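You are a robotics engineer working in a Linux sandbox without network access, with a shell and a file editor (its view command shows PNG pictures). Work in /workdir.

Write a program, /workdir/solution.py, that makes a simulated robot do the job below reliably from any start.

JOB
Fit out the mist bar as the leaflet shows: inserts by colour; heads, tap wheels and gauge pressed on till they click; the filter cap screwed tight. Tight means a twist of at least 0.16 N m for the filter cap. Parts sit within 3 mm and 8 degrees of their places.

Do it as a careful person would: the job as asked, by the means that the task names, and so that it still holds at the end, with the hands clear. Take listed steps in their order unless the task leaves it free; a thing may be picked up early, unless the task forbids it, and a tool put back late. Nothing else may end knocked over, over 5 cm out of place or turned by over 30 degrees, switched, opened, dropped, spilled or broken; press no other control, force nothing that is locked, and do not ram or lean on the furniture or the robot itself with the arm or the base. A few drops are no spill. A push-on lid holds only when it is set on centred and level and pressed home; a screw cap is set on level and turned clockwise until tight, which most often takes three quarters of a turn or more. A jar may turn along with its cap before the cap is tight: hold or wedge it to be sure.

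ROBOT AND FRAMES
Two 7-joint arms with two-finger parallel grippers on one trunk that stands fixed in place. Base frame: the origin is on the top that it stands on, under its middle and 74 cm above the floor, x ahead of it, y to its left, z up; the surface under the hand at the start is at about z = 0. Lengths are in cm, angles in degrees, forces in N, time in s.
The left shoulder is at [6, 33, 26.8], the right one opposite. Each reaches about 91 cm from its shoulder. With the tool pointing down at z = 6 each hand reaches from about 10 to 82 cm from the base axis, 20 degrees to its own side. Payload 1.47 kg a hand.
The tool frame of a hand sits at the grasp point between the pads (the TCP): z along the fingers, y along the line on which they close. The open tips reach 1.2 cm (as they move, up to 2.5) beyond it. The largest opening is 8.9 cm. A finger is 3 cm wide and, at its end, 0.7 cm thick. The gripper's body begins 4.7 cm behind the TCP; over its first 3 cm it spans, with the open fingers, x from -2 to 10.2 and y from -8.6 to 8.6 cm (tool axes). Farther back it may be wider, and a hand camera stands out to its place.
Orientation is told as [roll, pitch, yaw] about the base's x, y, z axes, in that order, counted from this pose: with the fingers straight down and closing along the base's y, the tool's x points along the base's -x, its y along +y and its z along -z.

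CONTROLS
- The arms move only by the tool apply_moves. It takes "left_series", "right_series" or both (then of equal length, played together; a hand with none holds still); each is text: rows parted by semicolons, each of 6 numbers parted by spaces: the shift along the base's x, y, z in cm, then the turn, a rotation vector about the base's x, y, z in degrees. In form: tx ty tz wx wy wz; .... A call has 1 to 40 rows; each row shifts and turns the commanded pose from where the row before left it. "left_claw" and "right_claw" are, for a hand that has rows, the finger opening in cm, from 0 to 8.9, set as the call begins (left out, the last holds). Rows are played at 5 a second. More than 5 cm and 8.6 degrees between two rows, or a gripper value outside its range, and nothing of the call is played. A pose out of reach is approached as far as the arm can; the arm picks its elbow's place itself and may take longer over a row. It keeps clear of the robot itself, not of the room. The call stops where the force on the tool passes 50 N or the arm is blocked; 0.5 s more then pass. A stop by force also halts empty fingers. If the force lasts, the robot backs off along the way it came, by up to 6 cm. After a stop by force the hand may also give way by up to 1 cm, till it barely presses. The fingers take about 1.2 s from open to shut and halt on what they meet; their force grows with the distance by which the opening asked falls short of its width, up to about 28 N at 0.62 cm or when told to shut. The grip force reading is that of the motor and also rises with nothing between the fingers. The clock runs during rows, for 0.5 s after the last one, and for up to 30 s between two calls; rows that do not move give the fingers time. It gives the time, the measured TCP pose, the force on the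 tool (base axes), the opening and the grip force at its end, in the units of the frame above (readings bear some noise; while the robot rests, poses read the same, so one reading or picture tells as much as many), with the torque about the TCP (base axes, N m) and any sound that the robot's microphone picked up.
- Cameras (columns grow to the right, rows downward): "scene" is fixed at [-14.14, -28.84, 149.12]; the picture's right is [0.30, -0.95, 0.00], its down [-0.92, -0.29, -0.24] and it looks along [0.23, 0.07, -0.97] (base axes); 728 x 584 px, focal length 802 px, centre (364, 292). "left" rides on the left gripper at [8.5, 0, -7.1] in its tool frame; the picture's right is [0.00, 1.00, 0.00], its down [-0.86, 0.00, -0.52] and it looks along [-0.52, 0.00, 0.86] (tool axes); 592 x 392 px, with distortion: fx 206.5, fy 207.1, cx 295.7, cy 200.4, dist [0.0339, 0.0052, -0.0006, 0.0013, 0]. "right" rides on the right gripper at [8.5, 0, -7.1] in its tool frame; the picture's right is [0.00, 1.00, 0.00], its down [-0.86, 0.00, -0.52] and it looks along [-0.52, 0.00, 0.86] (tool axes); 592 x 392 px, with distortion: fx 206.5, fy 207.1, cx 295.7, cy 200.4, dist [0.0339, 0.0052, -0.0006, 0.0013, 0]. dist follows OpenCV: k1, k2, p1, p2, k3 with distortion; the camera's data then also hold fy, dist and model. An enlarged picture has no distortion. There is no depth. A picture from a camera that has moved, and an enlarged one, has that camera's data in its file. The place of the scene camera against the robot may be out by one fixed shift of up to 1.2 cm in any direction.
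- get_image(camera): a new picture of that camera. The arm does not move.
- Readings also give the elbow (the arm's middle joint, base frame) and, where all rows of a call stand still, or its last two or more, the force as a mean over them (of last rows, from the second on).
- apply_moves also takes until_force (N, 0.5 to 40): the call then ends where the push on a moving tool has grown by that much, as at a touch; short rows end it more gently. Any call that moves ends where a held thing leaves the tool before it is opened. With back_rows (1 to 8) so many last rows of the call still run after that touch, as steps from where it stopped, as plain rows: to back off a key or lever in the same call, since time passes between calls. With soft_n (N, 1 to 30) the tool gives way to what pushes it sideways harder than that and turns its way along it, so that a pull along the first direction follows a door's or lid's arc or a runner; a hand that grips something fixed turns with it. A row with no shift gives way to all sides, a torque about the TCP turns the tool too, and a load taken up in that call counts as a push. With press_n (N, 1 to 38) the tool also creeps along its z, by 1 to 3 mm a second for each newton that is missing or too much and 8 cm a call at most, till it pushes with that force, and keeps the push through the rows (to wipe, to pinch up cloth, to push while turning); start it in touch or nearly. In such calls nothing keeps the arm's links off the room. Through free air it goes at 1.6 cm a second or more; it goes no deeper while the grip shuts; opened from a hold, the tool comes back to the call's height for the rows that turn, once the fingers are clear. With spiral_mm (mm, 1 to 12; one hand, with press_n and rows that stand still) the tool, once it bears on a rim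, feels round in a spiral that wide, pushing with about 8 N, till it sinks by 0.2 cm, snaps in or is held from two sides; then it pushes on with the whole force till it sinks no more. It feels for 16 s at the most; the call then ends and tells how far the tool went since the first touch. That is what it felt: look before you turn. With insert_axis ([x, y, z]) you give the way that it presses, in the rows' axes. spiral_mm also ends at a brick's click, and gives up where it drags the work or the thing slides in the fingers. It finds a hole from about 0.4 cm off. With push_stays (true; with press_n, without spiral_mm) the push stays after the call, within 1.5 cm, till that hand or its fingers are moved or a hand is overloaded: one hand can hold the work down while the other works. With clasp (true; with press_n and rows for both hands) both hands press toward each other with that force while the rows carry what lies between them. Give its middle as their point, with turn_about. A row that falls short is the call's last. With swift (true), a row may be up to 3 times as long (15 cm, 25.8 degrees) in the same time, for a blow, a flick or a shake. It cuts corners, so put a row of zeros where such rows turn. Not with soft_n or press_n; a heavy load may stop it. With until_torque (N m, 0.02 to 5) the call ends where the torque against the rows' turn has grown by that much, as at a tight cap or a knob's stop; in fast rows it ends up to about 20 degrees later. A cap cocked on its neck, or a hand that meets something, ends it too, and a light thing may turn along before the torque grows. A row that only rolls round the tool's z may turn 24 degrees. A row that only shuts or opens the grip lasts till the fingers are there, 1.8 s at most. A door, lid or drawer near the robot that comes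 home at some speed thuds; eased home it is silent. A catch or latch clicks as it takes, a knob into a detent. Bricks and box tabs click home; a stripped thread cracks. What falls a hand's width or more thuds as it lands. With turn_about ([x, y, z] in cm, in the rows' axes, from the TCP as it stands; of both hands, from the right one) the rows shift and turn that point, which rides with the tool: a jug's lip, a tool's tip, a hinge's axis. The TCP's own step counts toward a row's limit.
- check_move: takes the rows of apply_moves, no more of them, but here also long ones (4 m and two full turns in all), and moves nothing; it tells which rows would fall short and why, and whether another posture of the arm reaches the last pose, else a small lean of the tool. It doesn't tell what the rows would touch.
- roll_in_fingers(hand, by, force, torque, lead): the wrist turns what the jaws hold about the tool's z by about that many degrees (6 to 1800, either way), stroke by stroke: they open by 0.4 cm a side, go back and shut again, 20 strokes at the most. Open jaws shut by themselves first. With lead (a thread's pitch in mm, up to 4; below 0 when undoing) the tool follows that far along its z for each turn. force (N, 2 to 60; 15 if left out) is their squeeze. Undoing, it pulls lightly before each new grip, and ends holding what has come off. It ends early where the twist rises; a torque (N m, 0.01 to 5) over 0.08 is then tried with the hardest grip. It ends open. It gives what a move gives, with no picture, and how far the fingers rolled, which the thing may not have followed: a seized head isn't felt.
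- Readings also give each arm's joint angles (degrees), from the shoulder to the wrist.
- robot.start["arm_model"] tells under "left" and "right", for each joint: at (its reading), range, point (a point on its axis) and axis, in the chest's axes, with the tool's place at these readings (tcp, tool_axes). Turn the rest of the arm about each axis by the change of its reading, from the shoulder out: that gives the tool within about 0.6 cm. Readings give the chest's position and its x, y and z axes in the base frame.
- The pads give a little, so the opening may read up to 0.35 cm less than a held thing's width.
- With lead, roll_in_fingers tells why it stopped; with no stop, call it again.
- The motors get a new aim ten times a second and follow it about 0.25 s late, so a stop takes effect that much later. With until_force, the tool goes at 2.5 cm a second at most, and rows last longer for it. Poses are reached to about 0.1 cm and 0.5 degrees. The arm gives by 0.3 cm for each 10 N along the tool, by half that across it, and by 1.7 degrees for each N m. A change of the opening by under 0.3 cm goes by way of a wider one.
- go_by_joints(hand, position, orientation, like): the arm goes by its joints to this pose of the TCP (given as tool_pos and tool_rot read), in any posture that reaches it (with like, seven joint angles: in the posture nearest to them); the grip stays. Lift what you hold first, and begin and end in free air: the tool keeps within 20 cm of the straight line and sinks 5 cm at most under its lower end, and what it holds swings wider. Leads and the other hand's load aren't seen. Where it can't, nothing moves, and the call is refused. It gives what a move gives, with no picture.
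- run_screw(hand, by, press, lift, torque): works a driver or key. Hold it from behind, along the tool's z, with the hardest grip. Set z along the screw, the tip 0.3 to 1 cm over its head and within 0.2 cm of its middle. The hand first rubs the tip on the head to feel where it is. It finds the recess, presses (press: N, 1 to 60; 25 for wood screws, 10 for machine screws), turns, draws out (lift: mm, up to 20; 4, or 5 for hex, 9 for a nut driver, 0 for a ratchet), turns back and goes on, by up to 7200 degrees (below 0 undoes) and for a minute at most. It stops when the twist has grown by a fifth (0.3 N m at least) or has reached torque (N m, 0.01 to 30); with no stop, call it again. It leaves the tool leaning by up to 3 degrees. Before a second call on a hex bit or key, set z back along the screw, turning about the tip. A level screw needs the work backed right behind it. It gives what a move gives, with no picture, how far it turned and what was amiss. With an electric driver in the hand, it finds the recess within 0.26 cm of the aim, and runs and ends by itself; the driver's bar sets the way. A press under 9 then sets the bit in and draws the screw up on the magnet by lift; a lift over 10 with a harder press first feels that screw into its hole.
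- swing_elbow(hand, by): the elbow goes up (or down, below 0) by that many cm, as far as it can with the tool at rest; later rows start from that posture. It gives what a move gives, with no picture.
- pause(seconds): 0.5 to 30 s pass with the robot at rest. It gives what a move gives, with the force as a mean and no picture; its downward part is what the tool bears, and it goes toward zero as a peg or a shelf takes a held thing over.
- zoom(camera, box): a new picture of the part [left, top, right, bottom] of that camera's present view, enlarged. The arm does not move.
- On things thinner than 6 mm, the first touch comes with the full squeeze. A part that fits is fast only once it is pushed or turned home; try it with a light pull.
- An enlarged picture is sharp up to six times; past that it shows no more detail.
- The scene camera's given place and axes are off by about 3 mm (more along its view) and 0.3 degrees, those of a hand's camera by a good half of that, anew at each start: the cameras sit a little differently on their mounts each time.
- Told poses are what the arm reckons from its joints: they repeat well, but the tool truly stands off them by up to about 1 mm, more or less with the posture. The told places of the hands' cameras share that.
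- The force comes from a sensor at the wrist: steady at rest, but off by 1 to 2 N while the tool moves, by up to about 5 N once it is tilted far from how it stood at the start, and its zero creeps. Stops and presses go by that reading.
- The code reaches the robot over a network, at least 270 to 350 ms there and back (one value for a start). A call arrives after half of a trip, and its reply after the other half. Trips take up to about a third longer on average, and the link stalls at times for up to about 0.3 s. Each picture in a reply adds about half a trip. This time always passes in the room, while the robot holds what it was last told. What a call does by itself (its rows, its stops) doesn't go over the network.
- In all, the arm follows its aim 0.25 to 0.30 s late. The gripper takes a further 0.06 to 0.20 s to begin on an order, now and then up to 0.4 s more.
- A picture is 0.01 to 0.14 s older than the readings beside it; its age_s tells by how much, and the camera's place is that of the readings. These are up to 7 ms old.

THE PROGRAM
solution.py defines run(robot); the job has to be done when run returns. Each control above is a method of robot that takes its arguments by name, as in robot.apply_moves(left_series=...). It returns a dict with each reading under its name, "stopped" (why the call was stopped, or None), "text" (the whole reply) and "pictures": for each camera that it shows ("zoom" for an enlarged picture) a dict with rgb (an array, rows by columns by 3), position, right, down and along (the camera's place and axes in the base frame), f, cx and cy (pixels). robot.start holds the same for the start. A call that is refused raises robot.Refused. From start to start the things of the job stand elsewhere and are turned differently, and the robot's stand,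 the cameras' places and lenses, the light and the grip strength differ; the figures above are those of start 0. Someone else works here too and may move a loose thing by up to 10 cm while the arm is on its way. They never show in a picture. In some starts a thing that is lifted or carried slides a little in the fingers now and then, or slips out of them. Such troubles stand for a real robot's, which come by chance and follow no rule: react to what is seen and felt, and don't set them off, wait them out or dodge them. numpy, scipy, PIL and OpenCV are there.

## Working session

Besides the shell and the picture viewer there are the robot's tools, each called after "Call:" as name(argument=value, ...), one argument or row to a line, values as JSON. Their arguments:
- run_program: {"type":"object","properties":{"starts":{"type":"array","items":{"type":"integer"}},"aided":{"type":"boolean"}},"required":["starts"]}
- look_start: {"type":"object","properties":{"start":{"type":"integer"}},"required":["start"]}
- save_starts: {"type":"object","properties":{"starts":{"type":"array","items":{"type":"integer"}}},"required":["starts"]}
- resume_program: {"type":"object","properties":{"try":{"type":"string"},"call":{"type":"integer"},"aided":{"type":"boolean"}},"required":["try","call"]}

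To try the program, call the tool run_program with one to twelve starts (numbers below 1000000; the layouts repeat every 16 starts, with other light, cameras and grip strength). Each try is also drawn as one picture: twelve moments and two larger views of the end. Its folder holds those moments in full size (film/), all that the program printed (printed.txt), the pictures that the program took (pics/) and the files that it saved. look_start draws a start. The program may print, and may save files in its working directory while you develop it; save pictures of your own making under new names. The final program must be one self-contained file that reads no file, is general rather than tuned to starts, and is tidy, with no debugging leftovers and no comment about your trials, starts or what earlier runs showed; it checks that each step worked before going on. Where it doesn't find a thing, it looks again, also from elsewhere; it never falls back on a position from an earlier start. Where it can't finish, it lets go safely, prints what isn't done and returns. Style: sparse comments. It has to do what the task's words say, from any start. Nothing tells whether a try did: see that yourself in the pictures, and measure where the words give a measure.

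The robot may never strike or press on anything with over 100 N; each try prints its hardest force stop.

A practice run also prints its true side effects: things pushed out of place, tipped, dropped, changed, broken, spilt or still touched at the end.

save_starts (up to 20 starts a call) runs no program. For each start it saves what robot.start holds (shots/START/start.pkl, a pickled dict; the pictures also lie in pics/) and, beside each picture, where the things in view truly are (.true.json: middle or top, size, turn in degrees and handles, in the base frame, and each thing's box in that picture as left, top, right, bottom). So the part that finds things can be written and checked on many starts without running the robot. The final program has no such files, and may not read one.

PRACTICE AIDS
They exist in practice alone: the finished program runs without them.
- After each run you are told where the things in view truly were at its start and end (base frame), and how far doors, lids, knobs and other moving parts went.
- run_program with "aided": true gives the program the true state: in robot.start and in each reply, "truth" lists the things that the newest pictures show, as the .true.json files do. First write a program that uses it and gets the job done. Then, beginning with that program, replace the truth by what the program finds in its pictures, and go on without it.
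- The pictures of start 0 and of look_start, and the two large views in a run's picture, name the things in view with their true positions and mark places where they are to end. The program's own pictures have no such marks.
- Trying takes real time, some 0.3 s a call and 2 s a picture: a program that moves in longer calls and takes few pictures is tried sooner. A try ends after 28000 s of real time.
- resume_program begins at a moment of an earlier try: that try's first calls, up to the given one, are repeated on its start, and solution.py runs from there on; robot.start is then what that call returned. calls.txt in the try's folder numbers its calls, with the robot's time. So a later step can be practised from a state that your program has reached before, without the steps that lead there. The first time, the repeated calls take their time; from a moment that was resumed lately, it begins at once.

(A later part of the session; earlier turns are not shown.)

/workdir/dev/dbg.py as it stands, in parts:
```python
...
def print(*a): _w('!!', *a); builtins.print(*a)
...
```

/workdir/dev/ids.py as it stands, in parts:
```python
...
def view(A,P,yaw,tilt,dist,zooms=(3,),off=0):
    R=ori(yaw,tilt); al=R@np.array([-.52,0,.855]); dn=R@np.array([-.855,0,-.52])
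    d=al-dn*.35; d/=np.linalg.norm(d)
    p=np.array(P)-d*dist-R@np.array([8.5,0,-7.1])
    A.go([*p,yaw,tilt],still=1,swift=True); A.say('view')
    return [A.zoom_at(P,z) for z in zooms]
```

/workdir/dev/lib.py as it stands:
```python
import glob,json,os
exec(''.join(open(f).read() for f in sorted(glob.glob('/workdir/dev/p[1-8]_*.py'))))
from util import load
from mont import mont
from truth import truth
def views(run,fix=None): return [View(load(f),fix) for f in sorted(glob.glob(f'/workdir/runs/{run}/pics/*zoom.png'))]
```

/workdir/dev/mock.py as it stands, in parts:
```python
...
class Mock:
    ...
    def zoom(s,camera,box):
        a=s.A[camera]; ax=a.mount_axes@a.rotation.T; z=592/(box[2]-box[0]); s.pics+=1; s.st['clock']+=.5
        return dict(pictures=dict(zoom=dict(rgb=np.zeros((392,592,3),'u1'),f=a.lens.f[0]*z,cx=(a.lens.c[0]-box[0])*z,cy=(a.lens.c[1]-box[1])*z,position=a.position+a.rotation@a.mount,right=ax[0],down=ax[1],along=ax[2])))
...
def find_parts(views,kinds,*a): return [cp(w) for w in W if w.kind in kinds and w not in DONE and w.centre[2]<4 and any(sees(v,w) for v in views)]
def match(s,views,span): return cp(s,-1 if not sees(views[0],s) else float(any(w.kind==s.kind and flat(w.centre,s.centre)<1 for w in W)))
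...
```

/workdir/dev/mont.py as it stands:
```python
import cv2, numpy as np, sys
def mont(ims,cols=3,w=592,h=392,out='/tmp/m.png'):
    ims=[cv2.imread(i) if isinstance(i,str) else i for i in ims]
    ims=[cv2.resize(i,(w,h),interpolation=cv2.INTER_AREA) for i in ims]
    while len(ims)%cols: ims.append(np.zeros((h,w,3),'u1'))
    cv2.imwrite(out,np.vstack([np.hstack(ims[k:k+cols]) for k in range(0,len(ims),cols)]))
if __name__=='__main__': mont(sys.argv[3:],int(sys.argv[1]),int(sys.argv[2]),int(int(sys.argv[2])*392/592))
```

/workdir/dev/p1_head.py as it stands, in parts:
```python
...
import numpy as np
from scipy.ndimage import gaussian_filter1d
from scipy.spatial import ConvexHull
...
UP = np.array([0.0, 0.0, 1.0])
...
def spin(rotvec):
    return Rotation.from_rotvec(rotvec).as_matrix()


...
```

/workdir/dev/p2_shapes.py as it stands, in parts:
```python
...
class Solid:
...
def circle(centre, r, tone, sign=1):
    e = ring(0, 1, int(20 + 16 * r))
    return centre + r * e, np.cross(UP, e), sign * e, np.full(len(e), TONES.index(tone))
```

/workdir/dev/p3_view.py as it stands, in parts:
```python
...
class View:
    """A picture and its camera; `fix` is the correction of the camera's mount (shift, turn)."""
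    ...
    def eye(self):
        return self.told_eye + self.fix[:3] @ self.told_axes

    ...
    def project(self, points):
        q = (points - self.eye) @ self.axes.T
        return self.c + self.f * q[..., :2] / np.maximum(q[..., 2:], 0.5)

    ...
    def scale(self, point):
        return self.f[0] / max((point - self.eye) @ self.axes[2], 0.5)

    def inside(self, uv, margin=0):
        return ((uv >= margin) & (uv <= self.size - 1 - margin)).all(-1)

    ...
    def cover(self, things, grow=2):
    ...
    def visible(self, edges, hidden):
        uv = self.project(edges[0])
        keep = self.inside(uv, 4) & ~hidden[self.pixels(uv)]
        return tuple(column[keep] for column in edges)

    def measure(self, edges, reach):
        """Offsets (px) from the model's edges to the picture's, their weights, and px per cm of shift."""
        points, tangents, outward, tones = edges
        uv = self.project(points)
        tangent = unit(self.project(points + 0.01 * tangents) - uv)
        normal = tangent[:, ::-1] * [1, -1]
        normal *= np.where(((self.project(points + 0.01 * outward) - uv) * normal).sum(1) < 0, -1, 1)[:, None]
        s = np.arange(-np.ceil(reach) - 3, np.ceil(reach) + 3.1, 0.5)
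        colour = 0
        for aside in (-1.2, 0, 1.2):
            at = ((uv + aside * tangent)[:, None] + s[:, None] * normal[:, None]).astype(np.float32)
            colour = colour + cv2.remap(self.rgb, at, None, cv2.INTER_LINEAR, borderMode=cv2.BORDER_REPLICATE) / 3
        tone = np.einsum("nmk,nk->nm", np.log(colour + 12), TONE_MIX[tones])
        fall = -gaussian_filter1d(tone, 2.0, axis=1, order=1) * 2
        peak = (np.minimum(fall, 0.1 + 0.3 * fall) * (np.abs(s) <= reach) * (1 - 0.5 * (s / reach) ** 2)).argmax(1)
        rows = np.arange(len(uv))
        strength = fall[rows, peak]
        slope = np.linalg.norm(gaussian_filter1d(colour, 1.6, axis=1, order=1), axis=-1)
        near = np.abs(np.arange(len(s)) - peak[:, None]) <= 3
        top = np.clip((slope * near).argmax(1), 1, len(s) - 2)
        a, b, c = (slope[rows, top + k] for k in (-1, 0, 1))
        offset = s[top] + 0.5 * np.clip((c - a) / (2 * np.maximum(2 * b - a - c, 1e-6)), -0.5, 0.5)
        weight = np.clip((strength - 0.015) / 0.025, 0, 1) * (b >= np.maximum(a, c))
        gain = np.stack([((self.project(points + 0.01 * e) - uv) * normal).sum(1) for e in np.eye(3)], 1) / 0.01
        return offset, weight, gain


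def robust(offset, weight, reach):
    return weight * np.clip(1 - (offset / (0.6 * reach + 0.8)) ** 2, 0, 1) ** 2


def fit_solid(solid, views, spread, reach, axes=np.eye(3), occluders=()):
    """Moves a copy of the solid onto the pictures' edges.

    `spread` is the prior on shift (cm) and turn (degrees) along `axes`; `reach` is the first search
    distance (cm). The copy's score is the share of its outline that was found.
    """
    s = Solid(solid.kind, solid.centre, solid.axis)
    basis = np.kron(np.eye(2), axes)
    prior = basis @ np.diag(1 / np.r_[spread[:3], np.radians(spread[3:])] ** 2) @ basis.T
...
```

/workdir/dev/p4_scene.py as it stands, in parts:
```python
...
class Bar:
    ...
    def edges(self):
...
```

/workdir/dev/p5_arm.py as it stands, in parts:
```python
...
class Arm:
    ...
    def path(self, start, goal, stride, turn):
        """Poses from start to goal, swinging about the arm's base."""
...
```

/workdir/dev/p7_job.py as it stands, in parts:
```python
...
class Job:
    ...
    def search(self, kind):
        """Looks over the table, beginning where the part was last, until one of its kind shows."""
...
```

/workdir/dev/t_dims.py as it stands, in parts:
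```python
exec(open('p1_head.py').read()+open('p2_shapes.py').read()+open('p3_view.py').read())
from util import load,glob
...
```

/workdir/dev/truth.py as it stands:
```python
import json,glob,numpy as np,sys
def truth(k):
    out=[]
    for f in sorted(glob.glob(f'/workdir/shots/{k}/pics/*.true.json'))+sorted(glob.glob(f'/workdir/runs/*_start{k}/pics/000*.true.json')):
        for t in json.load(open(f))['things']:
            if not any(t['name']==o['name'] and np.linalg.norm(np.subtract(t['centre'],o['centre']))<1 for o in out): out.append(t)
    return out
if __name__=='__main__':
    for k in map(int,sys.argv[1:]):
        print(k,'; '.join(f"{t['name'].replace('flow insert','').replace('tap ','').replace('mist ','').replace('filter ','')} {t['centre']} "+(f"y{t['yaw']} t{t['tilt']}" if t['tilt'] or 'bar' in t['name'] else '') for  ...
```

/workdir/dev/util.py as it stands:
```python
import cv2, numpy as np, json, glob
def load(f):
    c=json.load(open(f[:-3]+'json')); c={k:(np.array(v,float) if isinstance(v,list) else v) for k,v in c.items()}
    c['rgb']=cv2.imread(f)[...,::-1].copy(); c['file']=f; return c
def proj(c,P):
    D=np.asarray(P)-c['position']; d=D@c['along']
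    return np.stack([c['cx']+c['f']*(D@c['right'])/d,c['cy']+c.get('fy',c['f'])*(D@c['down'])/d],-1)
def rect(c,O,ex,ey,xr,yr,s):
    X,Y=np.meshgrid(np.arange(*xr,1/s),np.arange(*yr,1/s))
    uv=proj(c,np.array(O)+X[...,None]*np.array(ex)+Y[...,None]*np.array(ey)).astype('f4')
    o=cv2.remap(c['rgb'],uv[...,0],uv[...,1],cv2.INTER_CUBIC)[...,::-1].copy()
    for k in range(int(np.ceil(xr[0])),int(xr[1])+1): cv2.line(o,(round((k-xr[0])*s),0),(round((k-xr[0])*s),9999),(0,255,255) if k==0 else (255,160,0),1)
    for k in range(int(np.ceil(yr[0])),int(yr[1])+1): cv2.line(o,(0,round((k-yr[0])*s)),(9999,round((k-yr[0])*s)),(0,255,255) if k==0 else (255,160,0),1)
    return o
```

View /tmp/m.png

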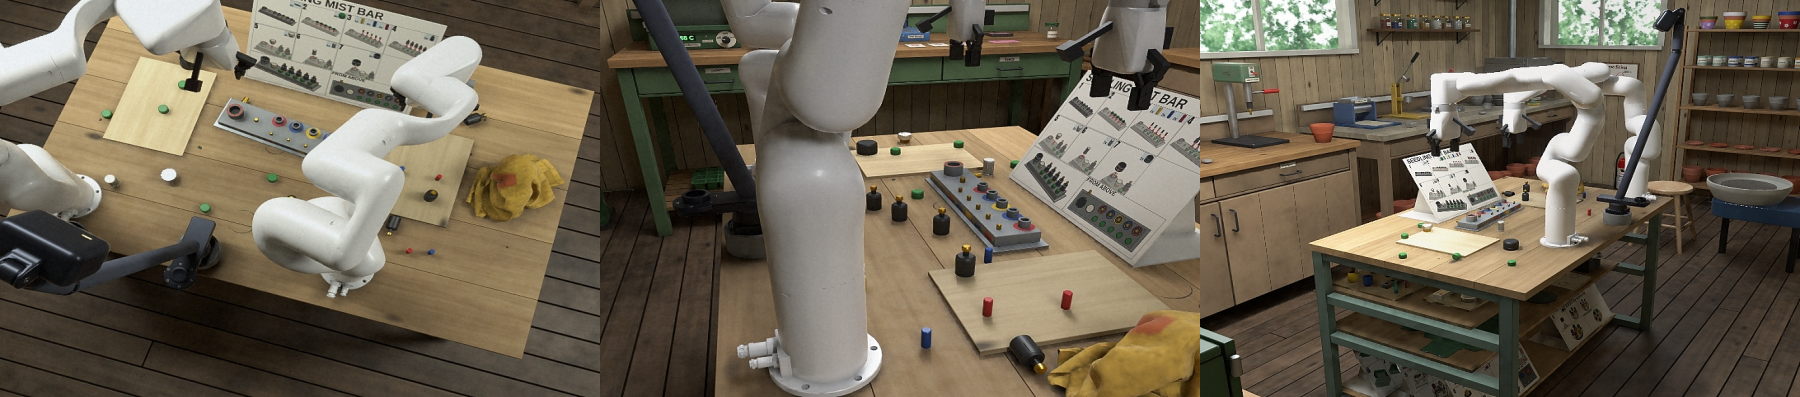

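```bash
cd /workdir/dev; cat >> lib.py <<'E'
import re
def picfile(run,n):
    ns=[int(m[1]) for l in open(f'/workdir/runs/{run}/log.txt') for m in [re.match(r'\s+#(\d+) pic',l)] if m]
    return sorted(glob.glob(f'/workdir/runs/{run}/pics/*zoom.png'),key=lambda f:int(os.path.basename(f).split('_')[0]))[ns.index(n)]
def fixes(run):
    l=[l for l in open(f'/workdir/runs/{run}/log.txt') if l.startswith('survey')][0]
    return [np.array(x.split(),float)/[1,1,1,57,57,57] for x in re.search(r'\[\[(.*?)\] \[(.*?)\]\]\s*$',l).groups()]
def pic(run,n,side=None):
    f=picfile(run,n)
    if side is None:
        side=0
        for l in open(f'/workdir/runs/{run}/log.txt'):
            m=re.match(r'\s+#(\d+) [\d.]+ ([LR]) ',l)
            if m and int(m[1])<n: side='LR'.index(m[2])
    return View(load(f),fixes(run)[side])
def draw(view,solids,up=1):
    im=cv2.resize(view.rgb[...,::-1].clip(0,255).astype('u1'),None,fx=up,fy=up,interpolation=cv2.INTER_CUBIC)
    for s,c in zip(solids,[(0,0,255),(0,255,0),(255,0,255),(255,255,0)]*9):
        for u,v in (view.project(s.edges(view.eye)[0] if isinstance(s,Solid) else s.edges()[0])+.5)*up: cv2.circle(im,(int(u),int(v)),1,c,-1) if up>1 else cv2.circle(im,(int(u),int(v)),0,c,-1)
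    return im
E
cat > show.py <<'E'
from lib import *
import sys
mont([picfile(sys.argv[1],int(n)) for n in sys.argv[2:]],3 if len(sys.argv)>4 else 2,520,344)
E
python3 show.py 012_start4 382 384 386 266 264 392
```

```text
(no output)
```

View /tmp/m.png

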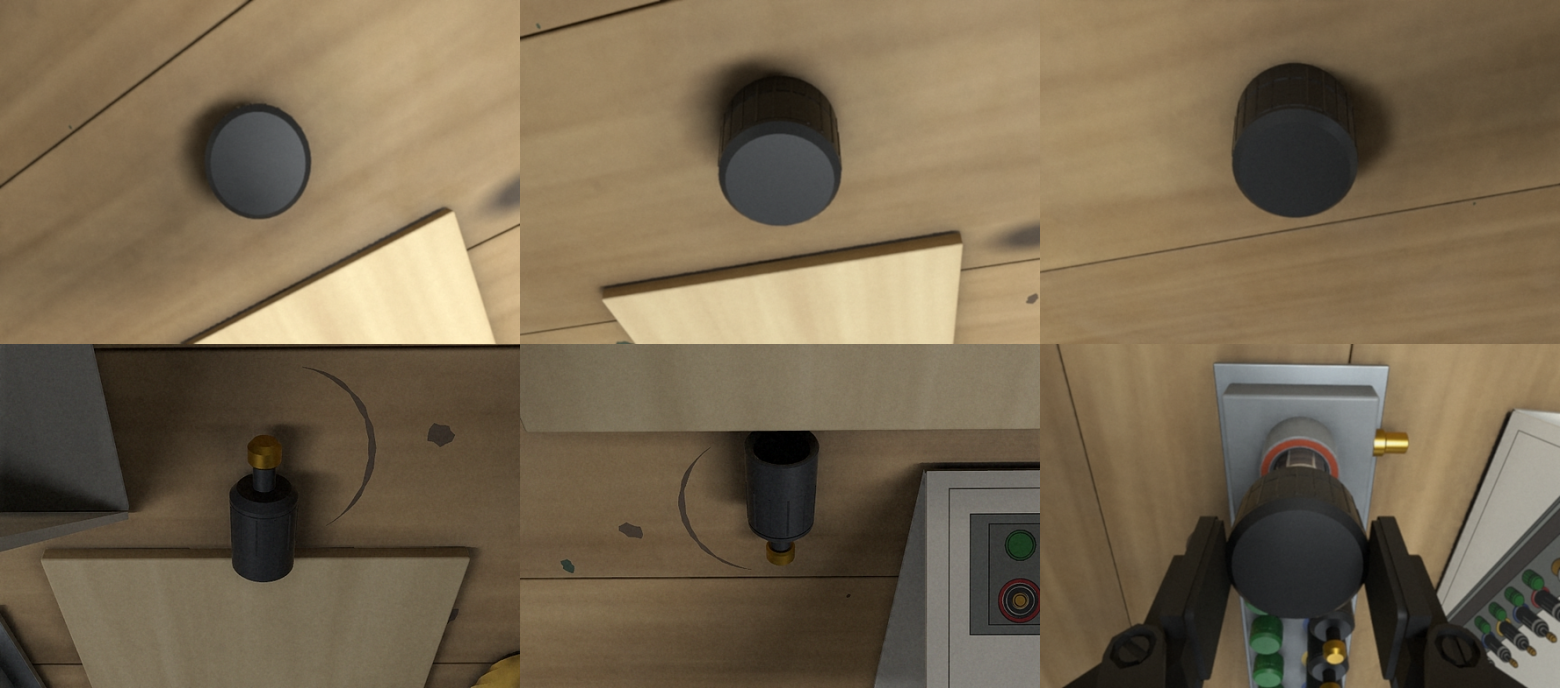

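```bash
cd /workdir/dev; grep -B12 -m1 "has turned" ../runs/012_start1/log.txt | cut -c1-170;  grep -A16 -m1 "has turned" ../runs/012_start1/log.txt | grep -v "^!!\|^rest"| cut -c1-150; sed -n '/^pick.*screen/,/^fit  /p' ../runs/012_start2/log.txt | cut -c1-130
```

```text
  #144 287.0 R [24.09 -4.75 4.09 353.89 -25.40] F[0.1, 0.2, 0.3] g2.55 {'right_claw': 2.59} 
  #145 291.1 R [26.57 -10.56 16.89 269.80 0.10] F[-0.2, 0.6, 0.3] g2.55  
  #146 pic
examine  R <yellow [26.56 -5.03 2.16] l0.6 h65 s0.44> 270.00 -> <yellow [26.01 -5.13 1.50] l0.0 h-92 s0.87>
  #147 295.1 R [25.99 -5.15 6.37 270.50 -0.10] F[0.1, 0.7, 0.3] g2.75 {'right_claw': 2.8000144253029315} 
  #148 297.0 R [26.07 -5.09 4.46 270.00 -0.20] F[0.2, 0.7, 0.5] g2.75 {'until_force': 4} 
  #149 299.1 R [26.06 -5.09 4.46 270.00 -0.20] F[0.1, 0.7, 0.5] g1.19 {'right_claw': 0.0} 
pick  <right [26.01 -5.13 4.47 270.00 0.00] gap2.8 fin0 room4.42 held[0.00 0.00 2.97]> <yellow [26.01 -5.13 1.50] l0.0 h-92 s0.87> -> None
  #150 302.1 R [40.59 14.10 10.93 272.60 0.10] F[0.0, 0.4, 0.5] g1.19  
  #151 pic
fit_bar [<bar [40.83 13.96] 2.85> 0.94] [-0.07 0.03 0.18 0.13 -0.04 -0.02]
measure_held True <yellow [0.10 0.15 2.75] l157.5 h1 s0.74> tilt 22.5
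!! the yellow part has turned in the fingers
  #152 check True
  #153 306.4 R [39.38 -7.45 6.10 247.96 22.70] F[0.0, 0.3, 0.3] g1.19  
  #154 pic
measure_held True <yellow [0.28 0.19 2.60] l156.1 h1 s0.68> tilt 23.9
  #155 308.4 R [39.30 -7.57 5.40 248.02 23.70] F[0.1, 0.3, 0.3] g1.19  
  #156 310.9 R [39.32 -7.64 4.29 247.98 23.80] F[0.0, 0.2, 1.0] g1.19 {'until_force': 2.5} ['stopped in row 8 (right hand): the force on the tool chan
  #157 313.4 R [39.32 -7.64 4.28 248.02 23.80] F[0.2, 0.5, 0.3] g2.55 {'right_claw': 2.59} 
  #158 316.4 R [38.61 -11.81 16.76 254.90 0.20] F[0.0, 0.3, 0.4] g2.55  
  #159 pic
  #160 319.9 R [37.14 -13.10 15.56 246.60 0.00] F[0.3, 0.5, 0.3] g2.55  
  #161 pic
  #162 324.0 R [37.77 -11.41 18.17 66.70 -30.30] F[0.1, 0.1, 0.1] g2.55  
  #163 pic
  #164 327.7 R [40.91 -4.39 18.20 246.90 -30.00] F[-0.3, 0.7, 0.8] g2.55  
pick  <left [18.72 34.14 3.77 150.00 -15.00] gap4.0 fin-15 room1.41 held[-1.00 0.00 2.00]> <screen [17.44 34.88 2.10] l0.0 h2 s0.6
  #278 check True
resting_place  L <screen [-0.96 0.00 1.98] l165.0 h-180 s0.00> -15 [18.70 34.19 3.76 149.85 -15.00] <screen y19.2> -> [29.32 34.92
  #279 562.2 L [29.30 34.91 5.89 156.63 -14.90] F[-0.1, -0.4, 0.1] g2.3  
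  #280 pic
measure_held True <screen [-0.82 -0.04 1.88] l156.0 h-178 s0.47> tilt -24.0
  #281 564.3 L [29.37 34.82 5.05 156.60 -24.20] F[0.0, -0.3, 0.0] g2.3  
  #282 566.1 L [29.43 34.80 4.58 156.50 -24.20] F[0.5, -0.3, 1.6] g2.3 {'until_force': 2.5} ['stopped in row 5 (left hand): the fo
  #283 568.4 L [29.42 34.81 4.57 156.50 -24.20] F[0.2, -0.2, 0.4] g3.71 {'left_claw': 3.6999999999999997} 
  #284 571.1 L [26.48 40.98 18.00 104.70 -0.00] F[0.0, -0.5, 0.0] g3.71  
  #285 pic
examine  L <screen [28.05 35.44 3.20] l1.0 h54 s0.47> 105.00 -> <screen [27.37 35.76 2.10] l0.0 h-71 s0.40>
  #286 574.2 L [27.37 35.74 7.53 120.00 0.20] F[0.0, -0.3, 0.4] g4.0 {'left_claw': 4.000005956290691} 
  #287 576.1 L [27.36 35.76 5.58 120.00 0.20] F[0.1, -0.5, 0.4] g4.0 {'until_force': 4} 
  #288 578.1 L [27.37 35.74 5.59 120.00 -0.30] F[-0.1, -0.3, 0.3] g2.38 {'left_claw': 0.0} 
pick  <left [27.37 35.76 5.56 120.00 0.00] gap4.0 fin0 room7.13 held[0.00 0.00 3.46]> <screen [27.37 35.76 2.10] l0.0 h-71 s0.40> 
  #289 581.0 L [42.34 22.10 13.18 89.30 0.20] F[0.2, 0.0, 0.3] g2.3  
  #290 pic
fit_bar [<bar [44.17 2.94] -0.56> 0.94] [-0.03 0.17 0.08 0.15 0.03 -0.10]
measure_held True <screen [0.03 0.10 3.03] l180.0 h138 s0.53> tilt -0.0
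  #291 583.2 L [42.27 22.23 11.32 89.30 0.20] F[0.0, 0.1, 0.5] g2.3  
  #292 585.2 L [42.39 22.16 10.20 89.40 0.20] F[0.0, 0.5, 0.5] g2.3 {'until_force': 4} ['stopped in row 6 (left hand): the force o
  #293 586.5 L [42.38 22.14 12.74 89.40 0.20] F[0.2, -0.3, 0.0] g2.3  
  #294 587.8 L [42.36 22.14 12.73 89.40 -0.00] F[-0.1, -0.5, 0.3] g2.3  
  #295 pic
fit_bar [<bar [44.18 2.92] -0.59> 0.96] [-0.03 0.16 0.09 0.16 0.03 -0.11]
measure_held True <screen [-0.32 0.07 3.32] l168.6 h-180 s0.61> tilt -11.4
  #296 590.3 L [42.37 21.17 11.45 89.48 -11.70] F[-0.3, 0.2, 0.2] g2.3  
  #297 592.4 L [42.34 21.18 10.37 89.48 -11.50] F[-0.1, 0.3, 0.9] g2.3 {'until_force': 4} ['stopped in row 6 (left hand): the forc
  #298 593.7 L [42.36 21.15 12.92 89.52 -11.40] F[-0.1, -0.2, 0.0] g2.3  
  #299 595.0 L [42.36 21.14 12.91 89.52 -11.30] F[0.3, -0.3, 0.0] g2.3  
  #300 pic
fit_bar [<bar [44.17 2.96] -0.54> 0.81] [-0.03 0.20 0.06 0.14 0.04 -0.10]
measure_held True <screen [-0.39 0.10 3.32] l169.5 h-180 s0.60> tilt -10.5
  #301 597.1 L [42.30 21.32 11.42 89.26 -10.70] F[0.2, 0.1, 0.3] g2.3  
  #302 599.2 L [42.34 21.34 10.31 89.28 -10.70] F[0.1, 0.5, 0.9] g2.3 {'until_force': 4} ['stopped in row 6 (left hand): the force
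  #303 600.6 L [42.33 21.33 10.31 89.28 -10.70] F[-0.2, 0.0, 0.9] g2.3 {'until_force': 4} ['stopped in row 3 (left hand): the forc
  #304 602.9 L [42.33 21.34 10.31 89.28 -10.70] F[-0.1, -0.2, 0.1] g3.2 {'left_claw': 3.1999999999999997} 
fit  L <screen y19.2> -> True
```

```bash
cd /workdir/dev; python3 - <<'E'
from lib import *
mont([picfile('012_start1',n) for n in (141,146,151)]+[picfile('012_start2',n) for n in (280,285,290,295,300,311)],3,520,344)
E
```

```text
(no output)
```

View /tmp/m.png

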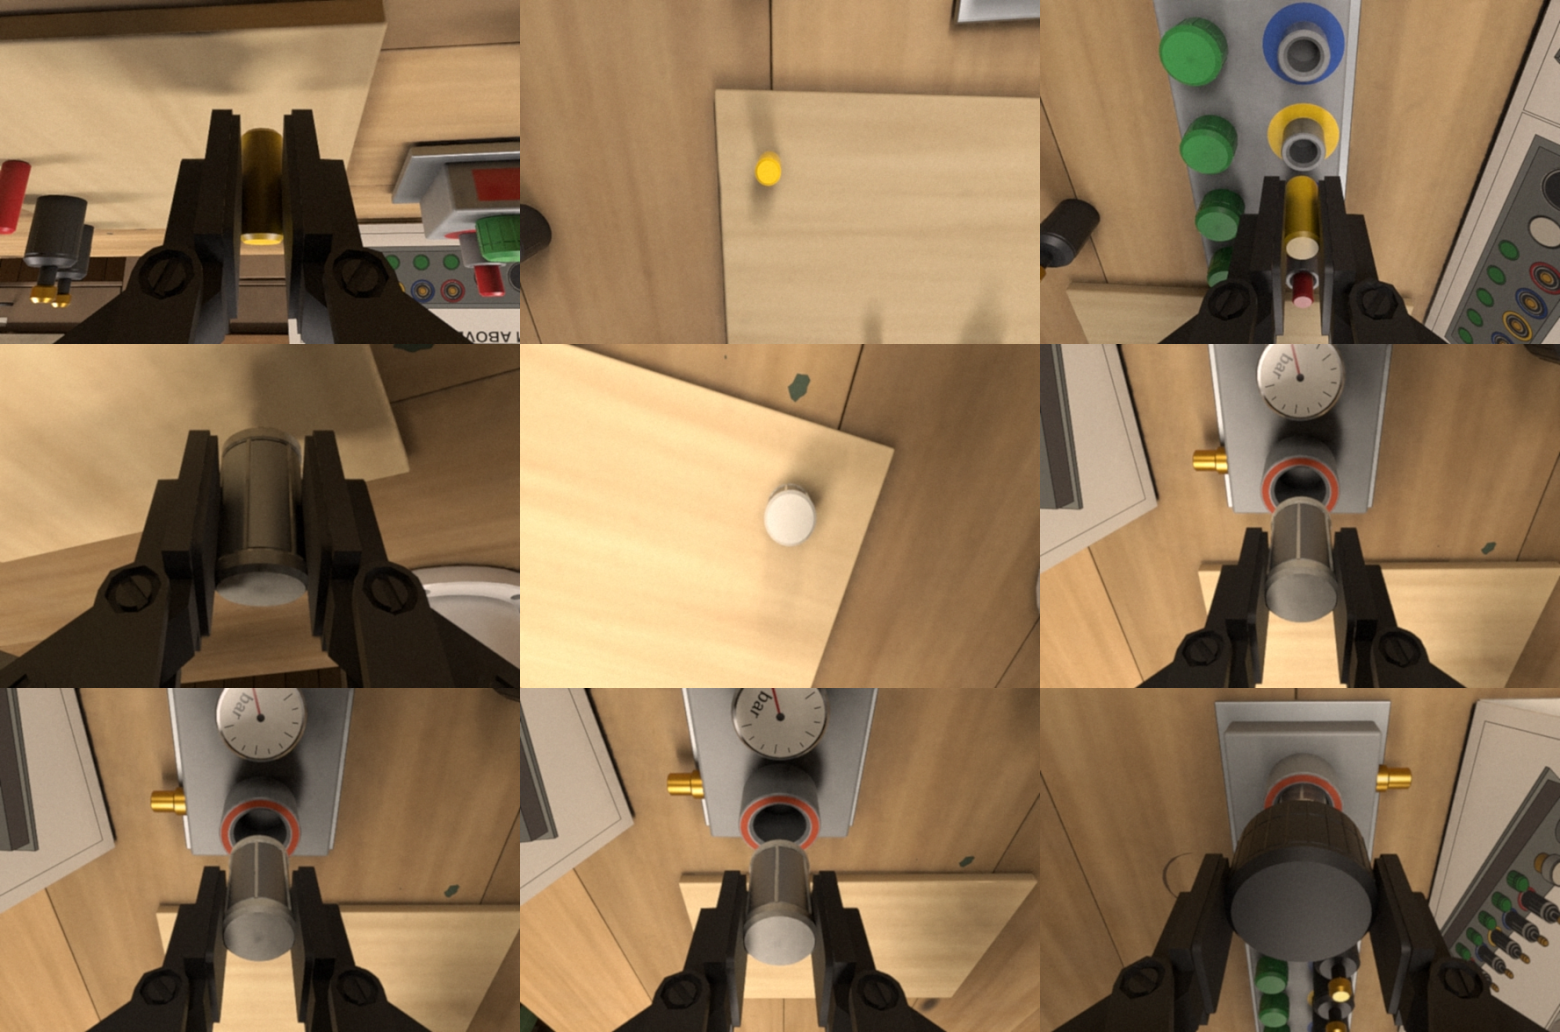

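```bash
cd /workdir/dev; cp -r . /tmp/dev_v1; python3 - <<'E'
s=open('p3_view.py').read()
a=s.index('def fit_solid')
s=s[:a]+'''def fit_solid(solid, views, spread, reach, axes=np.eye(3)):
    """Moves a copy of the solid onto the pictures' edges.

    `spread` is the prior on shift (cm) and turn (degrees) along `axes`; `reach` is the first search
    distance (cm). Each view may be slightly out of place, and edges may read slightly wide or narrow.
    The copy's score is the share of its outline that was found.
    """
    s = Solid(solid.kind, solid.centre, solid.axis)
    basis = np.kron(np.eye(2), axes)
    slack = np.r_[0.3, np.full(3 * len(views), 0.05 if len(views) > 1 else 0.001)]
    prior = block_diag(basis @ np.diag(1 / np.r_[spread[:3], np.radians(spread[3:])] ** 2) @ basis.T, np.diag(slack ** -2))
    hidden = [view.cover(view.hand, 0) for view in views]
    moved = np.zeros(len(prior))
    for shrink in (1, 1, 0.7, 0.5, 0.35, 0.25, 0.15, 0.1, 0, 0):
        normal, pull, found, total = prior.copy(), -prior @ moved, 0.0, 0
        for k, view in enumerate(views):
            own = slice(7 + 3 * k, 10 + 3 * k)
            edges = view.visible(s.moved(np.eye(3), moved[own]).edges(view.eye), hidden[k])
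            if len(edges[0]) < 8:
                continue
            px = float(np.clip(reach * shrink * view.scale(s.centre), 2.0, 45.0))
            offset, weight, gain = view.measure(edges, px)
            offset -= moved[6]
            jac = np.zeros((len(offset), len(prior)))
            jac[:, :7], jac[:, own] = np.c_[gain, np.cross(edges[0] - s.centre, gain), np.ones(len(gain))], gain
            w = robust(offset, weight, px) / (len(offset) * (0.15 + 0.02 * px) ** 2)
            normal += jac.T @ (jac * w[:, None])
            pull += jac.T @ (offset * w)
            found += (weight * (np.abs(offset) < 1.2)).sum()
            total += len(offset)
        step = np.linalg.solve(normal, pull)
        moved += step
        s.centre, s.axis = s.centre + step[:3], spin(step[3:6]) @ s.axis
        s.score = found / max(total, 1)
    return s
'''
open('p3_view.py','w').write(s)
s=open('p1_head.py').read()
s=s.replace("from scipy.ndimage","from scipy.linalg import block_diag\nfrom scipy.ndimage").replace("b[1]))\n\n\n\n","b[1]))\n\n\n")
open('p1_head.py','w').write(s)
E
cat > t_g.py <<'E'
from lib import *
def f(s): return f"{s.centre.round(2)} l{s.lean:.1f} s{s.score:.2f}"
V=[pic('012_start4',n) for n in (382,384,386)]
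g=find_parts(V[:1],['cap'])[0]; print(f(g))
out=[]
for sp in ([0.4,0.4,0.5,20,20,20],[.4,.4,.4,6,6,6]):
  a=fit_solid(g,V[:1],sp,.4); b=fit_solid(g,V,sp,.4); print(f(a),f(b)); out+=[a,b]
mont([draw(v,[g]+out[:2]) for v in V],3)
E
python3 t_g.py;  (python3 t_det.py 010_start{0,1,2,3} & python3 t_det.py 010_start{4,5,6,7}; wait) | cut -c1-330; python3 t_g.py >/dev/null
```

```text
[15.66 53.57  2.27] l0.2 s0.56
[15.47 53.71  2.49] l13.1 s0.45 [15.69 53.68  1.68] l5.0 s0.51
[15.64 53.66  1.95] l5.3 s0.46 [15.66 53.69  1.76] l4.7 s0.50
010_start0  5.2   low 0.62 err 0.33 extra screen [10. 26.  2.] l90 0.42
010_start1  3.6   low 0.64 err 0.37 
010_start2  3.7   low 0.65 err 0.27 (head [21.9  2.1  3.3] lean 0/0 z2.7 0.71)
010_start3  3.5   low 0.63 err 0.16 
010_start4  4.1   low 0.57 err 0.14 
010_start5  5.7   low 0.50 err 0.25 
010_start6  4.2   low 0.63 err 0.24 (wheel [46.8 31.8  1.3] lean 1/28 z1.3 0.74)
010_start7  4.2   low 0.65 err 0.22 (wheel [21.9 45.4  1.1] lean 1/26 z1.3 0.85)
```

View /tmp/m.png

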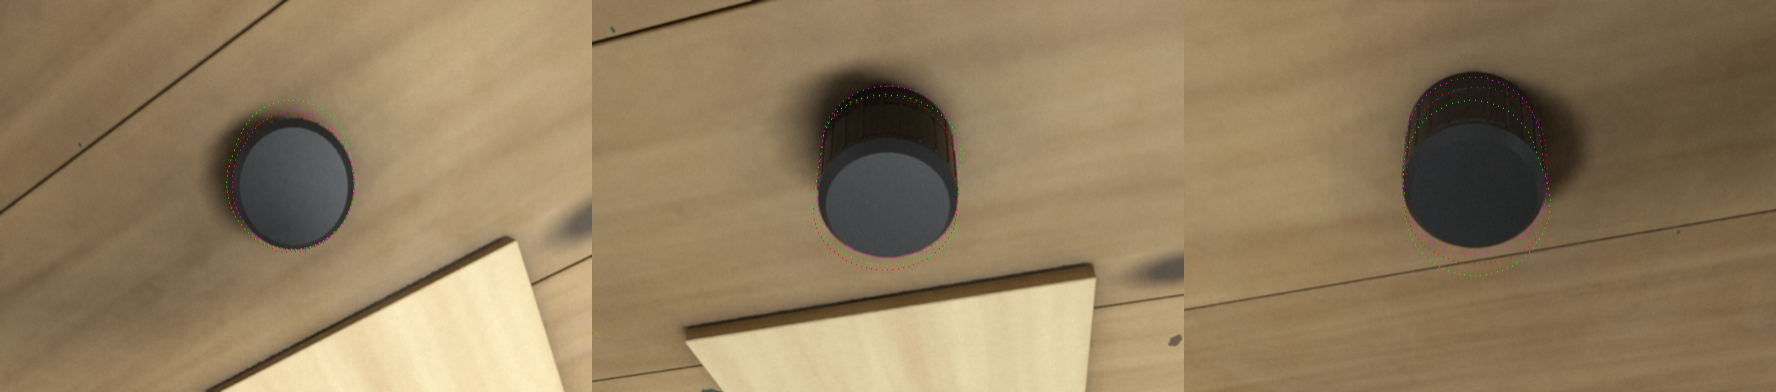

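```bash
cd /workdir/dev; cat > t_ex.py <<'E'
from lib import *
import sys
from collections import defaultdict
R=defaultdict(list); H=defaultdict(list)
for run in sys.argv[1:]:
    L=open(f'/workdir/runs/{run}/log.txt').read().split('\n'); pics=[]
    for l in L:
        m=re.match(r'\s+#(\d+) pic',l)
        if m: pics.append(int(m[1]))
        if l.startswith('examine'):
            m=re.search(r'-> <(\w+) \[(.*?)\] l([\d.]+)',l); c=np.array(m[2].split(),float)
            if float(m[3])<12:
                v=pic(run,pics[-3] if len(pics)>=3 else pics[-1]); g=Solid(m[1],c)
                if not v.inside(v.project(c)): continue
                for d in (np.array([.2,0,0]),np.array([-.1,.2,0])):
                    s=fit_solid(Solid(g.kind,c+d),[v],[.4,.4,.3,8,8,8],.4); R[g.kind].append((s.score,s.lean))
        if l.startswith('measure_held'):
            m=re.search(r'<(\w+) \[(.*?)\] l([\d.]+)',l); c=np.array(m[2].split(),float)
            if float(m[3])>174:
                v=pic(run,pics[-1]); ax=v.told_axes; y=ax[0]; z=-UP; Rm=np.c_[np.cross(y,z),y,z]
                p=v.told_eye-Rm@np.array([8.5,0,-7.1])
                if abs(ax[2][2]+.86)<.03:
                    s=fit_solid(Solid(m[1],p+Rm@c),[v],[.15,.15,.15,1,4,1],.3,Rm); H[m[1]].append((s.score,np.degrees(np.arcsin(s.axis@Rm[:,0]))))
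        if not l.startswith(('  #','hollow')): pics=[] if not l.startswith('fit_bar') else pics
for k in R:
    a=np.array(R[k]); h=np.array(H[k]); print(k,len(a),'score',a[:,0].mean().round(2),a[:,0].min().round(2),'lean',a[:,1].mean().round(1),a[:,1].max().round(1),'| held',h[:,0].mean().round(2),h[:,0].min().round(2),'tilt',h[:,1].mean().round(1),h[:,1].std().round(1))
E
python3 t_ex.py 012_start1 012_start2 012_start4; cp p3_view.py /tmp/p3.bak; python3 - <<'E'
s=open('p3_view.py').read()
s=s.replace("s = np.arange(-np.ceil(reach) - 3, np.ceil(reach) + 3.1, 0.5)","s = np.arange(-np.ceil(reach) - 8, np.ceil(reach) + 8.1, 0.5)")
s=s.replace("fall = -gaussian_filter1d(tone, 2.0, axis=1, order=1) * 2\n","""sharp, soft = (-gaussian_filter1d(tone, width, axis=1, order=1) for width in (2, 7))
        fall = 3 * (sharp - 0.85 * np.maximum(soft, 0))  # shadows have soft edges
""")
open('p3_view.py','w').write(s)
E
python3 t_ex.py 012_start1 012_start2 012_start4; python3 t_g.py
```

```text
wheel 38 score 0.97 0.9 lean 2.5 4.6 | held 0.8 0.17 tilt 1.1 0.6
red 12 score 0.94 0.82 lean 0.5 1.1 | held 0.71 0.48 tilt -0.8 2.6
blue 16 score 0.96 0.84 lean 0.8 6.8 | held 0.79 0.7 tilt -0.8 1.8
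yellow 8 score 0.93 0.86 lean 1.7 5.4 | held 0.79 0.73 tilt 1.4 0.6
head 38 score 0.96 0.79 lean 0.6 1.5 | held 0.82 0.36 tilt 0.7 0.8
gauge 6 score 1.0 1.0 lean 1.0 1.8 | held 0.68 0.21 tilt 0.9 0.4
screen 8 score 0.91 0.76 lean 3.3 6.3 | held 0.51 0.49 tilt -1.3 0.8
cap 10 score 0.84 0.43 lean 2.6 9.0 | held 0.65 0.63 tilt 1.2 0.5
wheel 38 score 0.96 0.86 lean 2.7 4.6 | held 0.79 0.17 tilt 1.2 0.6
red 12 score 0.92 0.82 lean 1.9 6.7 | held 0.7 0.45 tilt -0.8 2.6
blue 16 score 0.92 0.76 lean 0.5 1.2 | held 0.74 0.62 tilt -0.7 1.9
yellow 8 score 0.92 0.88 lean 1.7 5.4 | held 0.76 0.66 tilt 1.3 0.6
head 38 score 0.95 0.85 lean 0.7 1.8 | held 0.82 0.29 tilt 0.7 0.8
gauge 6 score 1.0 1.0 lean 1.0 1.8 | held 0.69 0.22 tilt 1.2 0.5
screen 8 score 0.91 0.76 lean 3.6 6.4 | held 0.5 0.47 tilt -1.2 0.8
cap 10 score 0.84 0.5 lean 2.5 7.7 | held 0.65 0.63 tilt 1.2 0.5
[15.81 53.62  1.47] l0.2 s0.75
[15.81 53.62  1.4 ] l0.5 s0.78 [15.78 53.64  1.5 ] l0.1 s0.86
[15.82 53.63  1.43] l0.6 s0.74 [15.78 53.64  1.5 ] l0.1 s0.86
```

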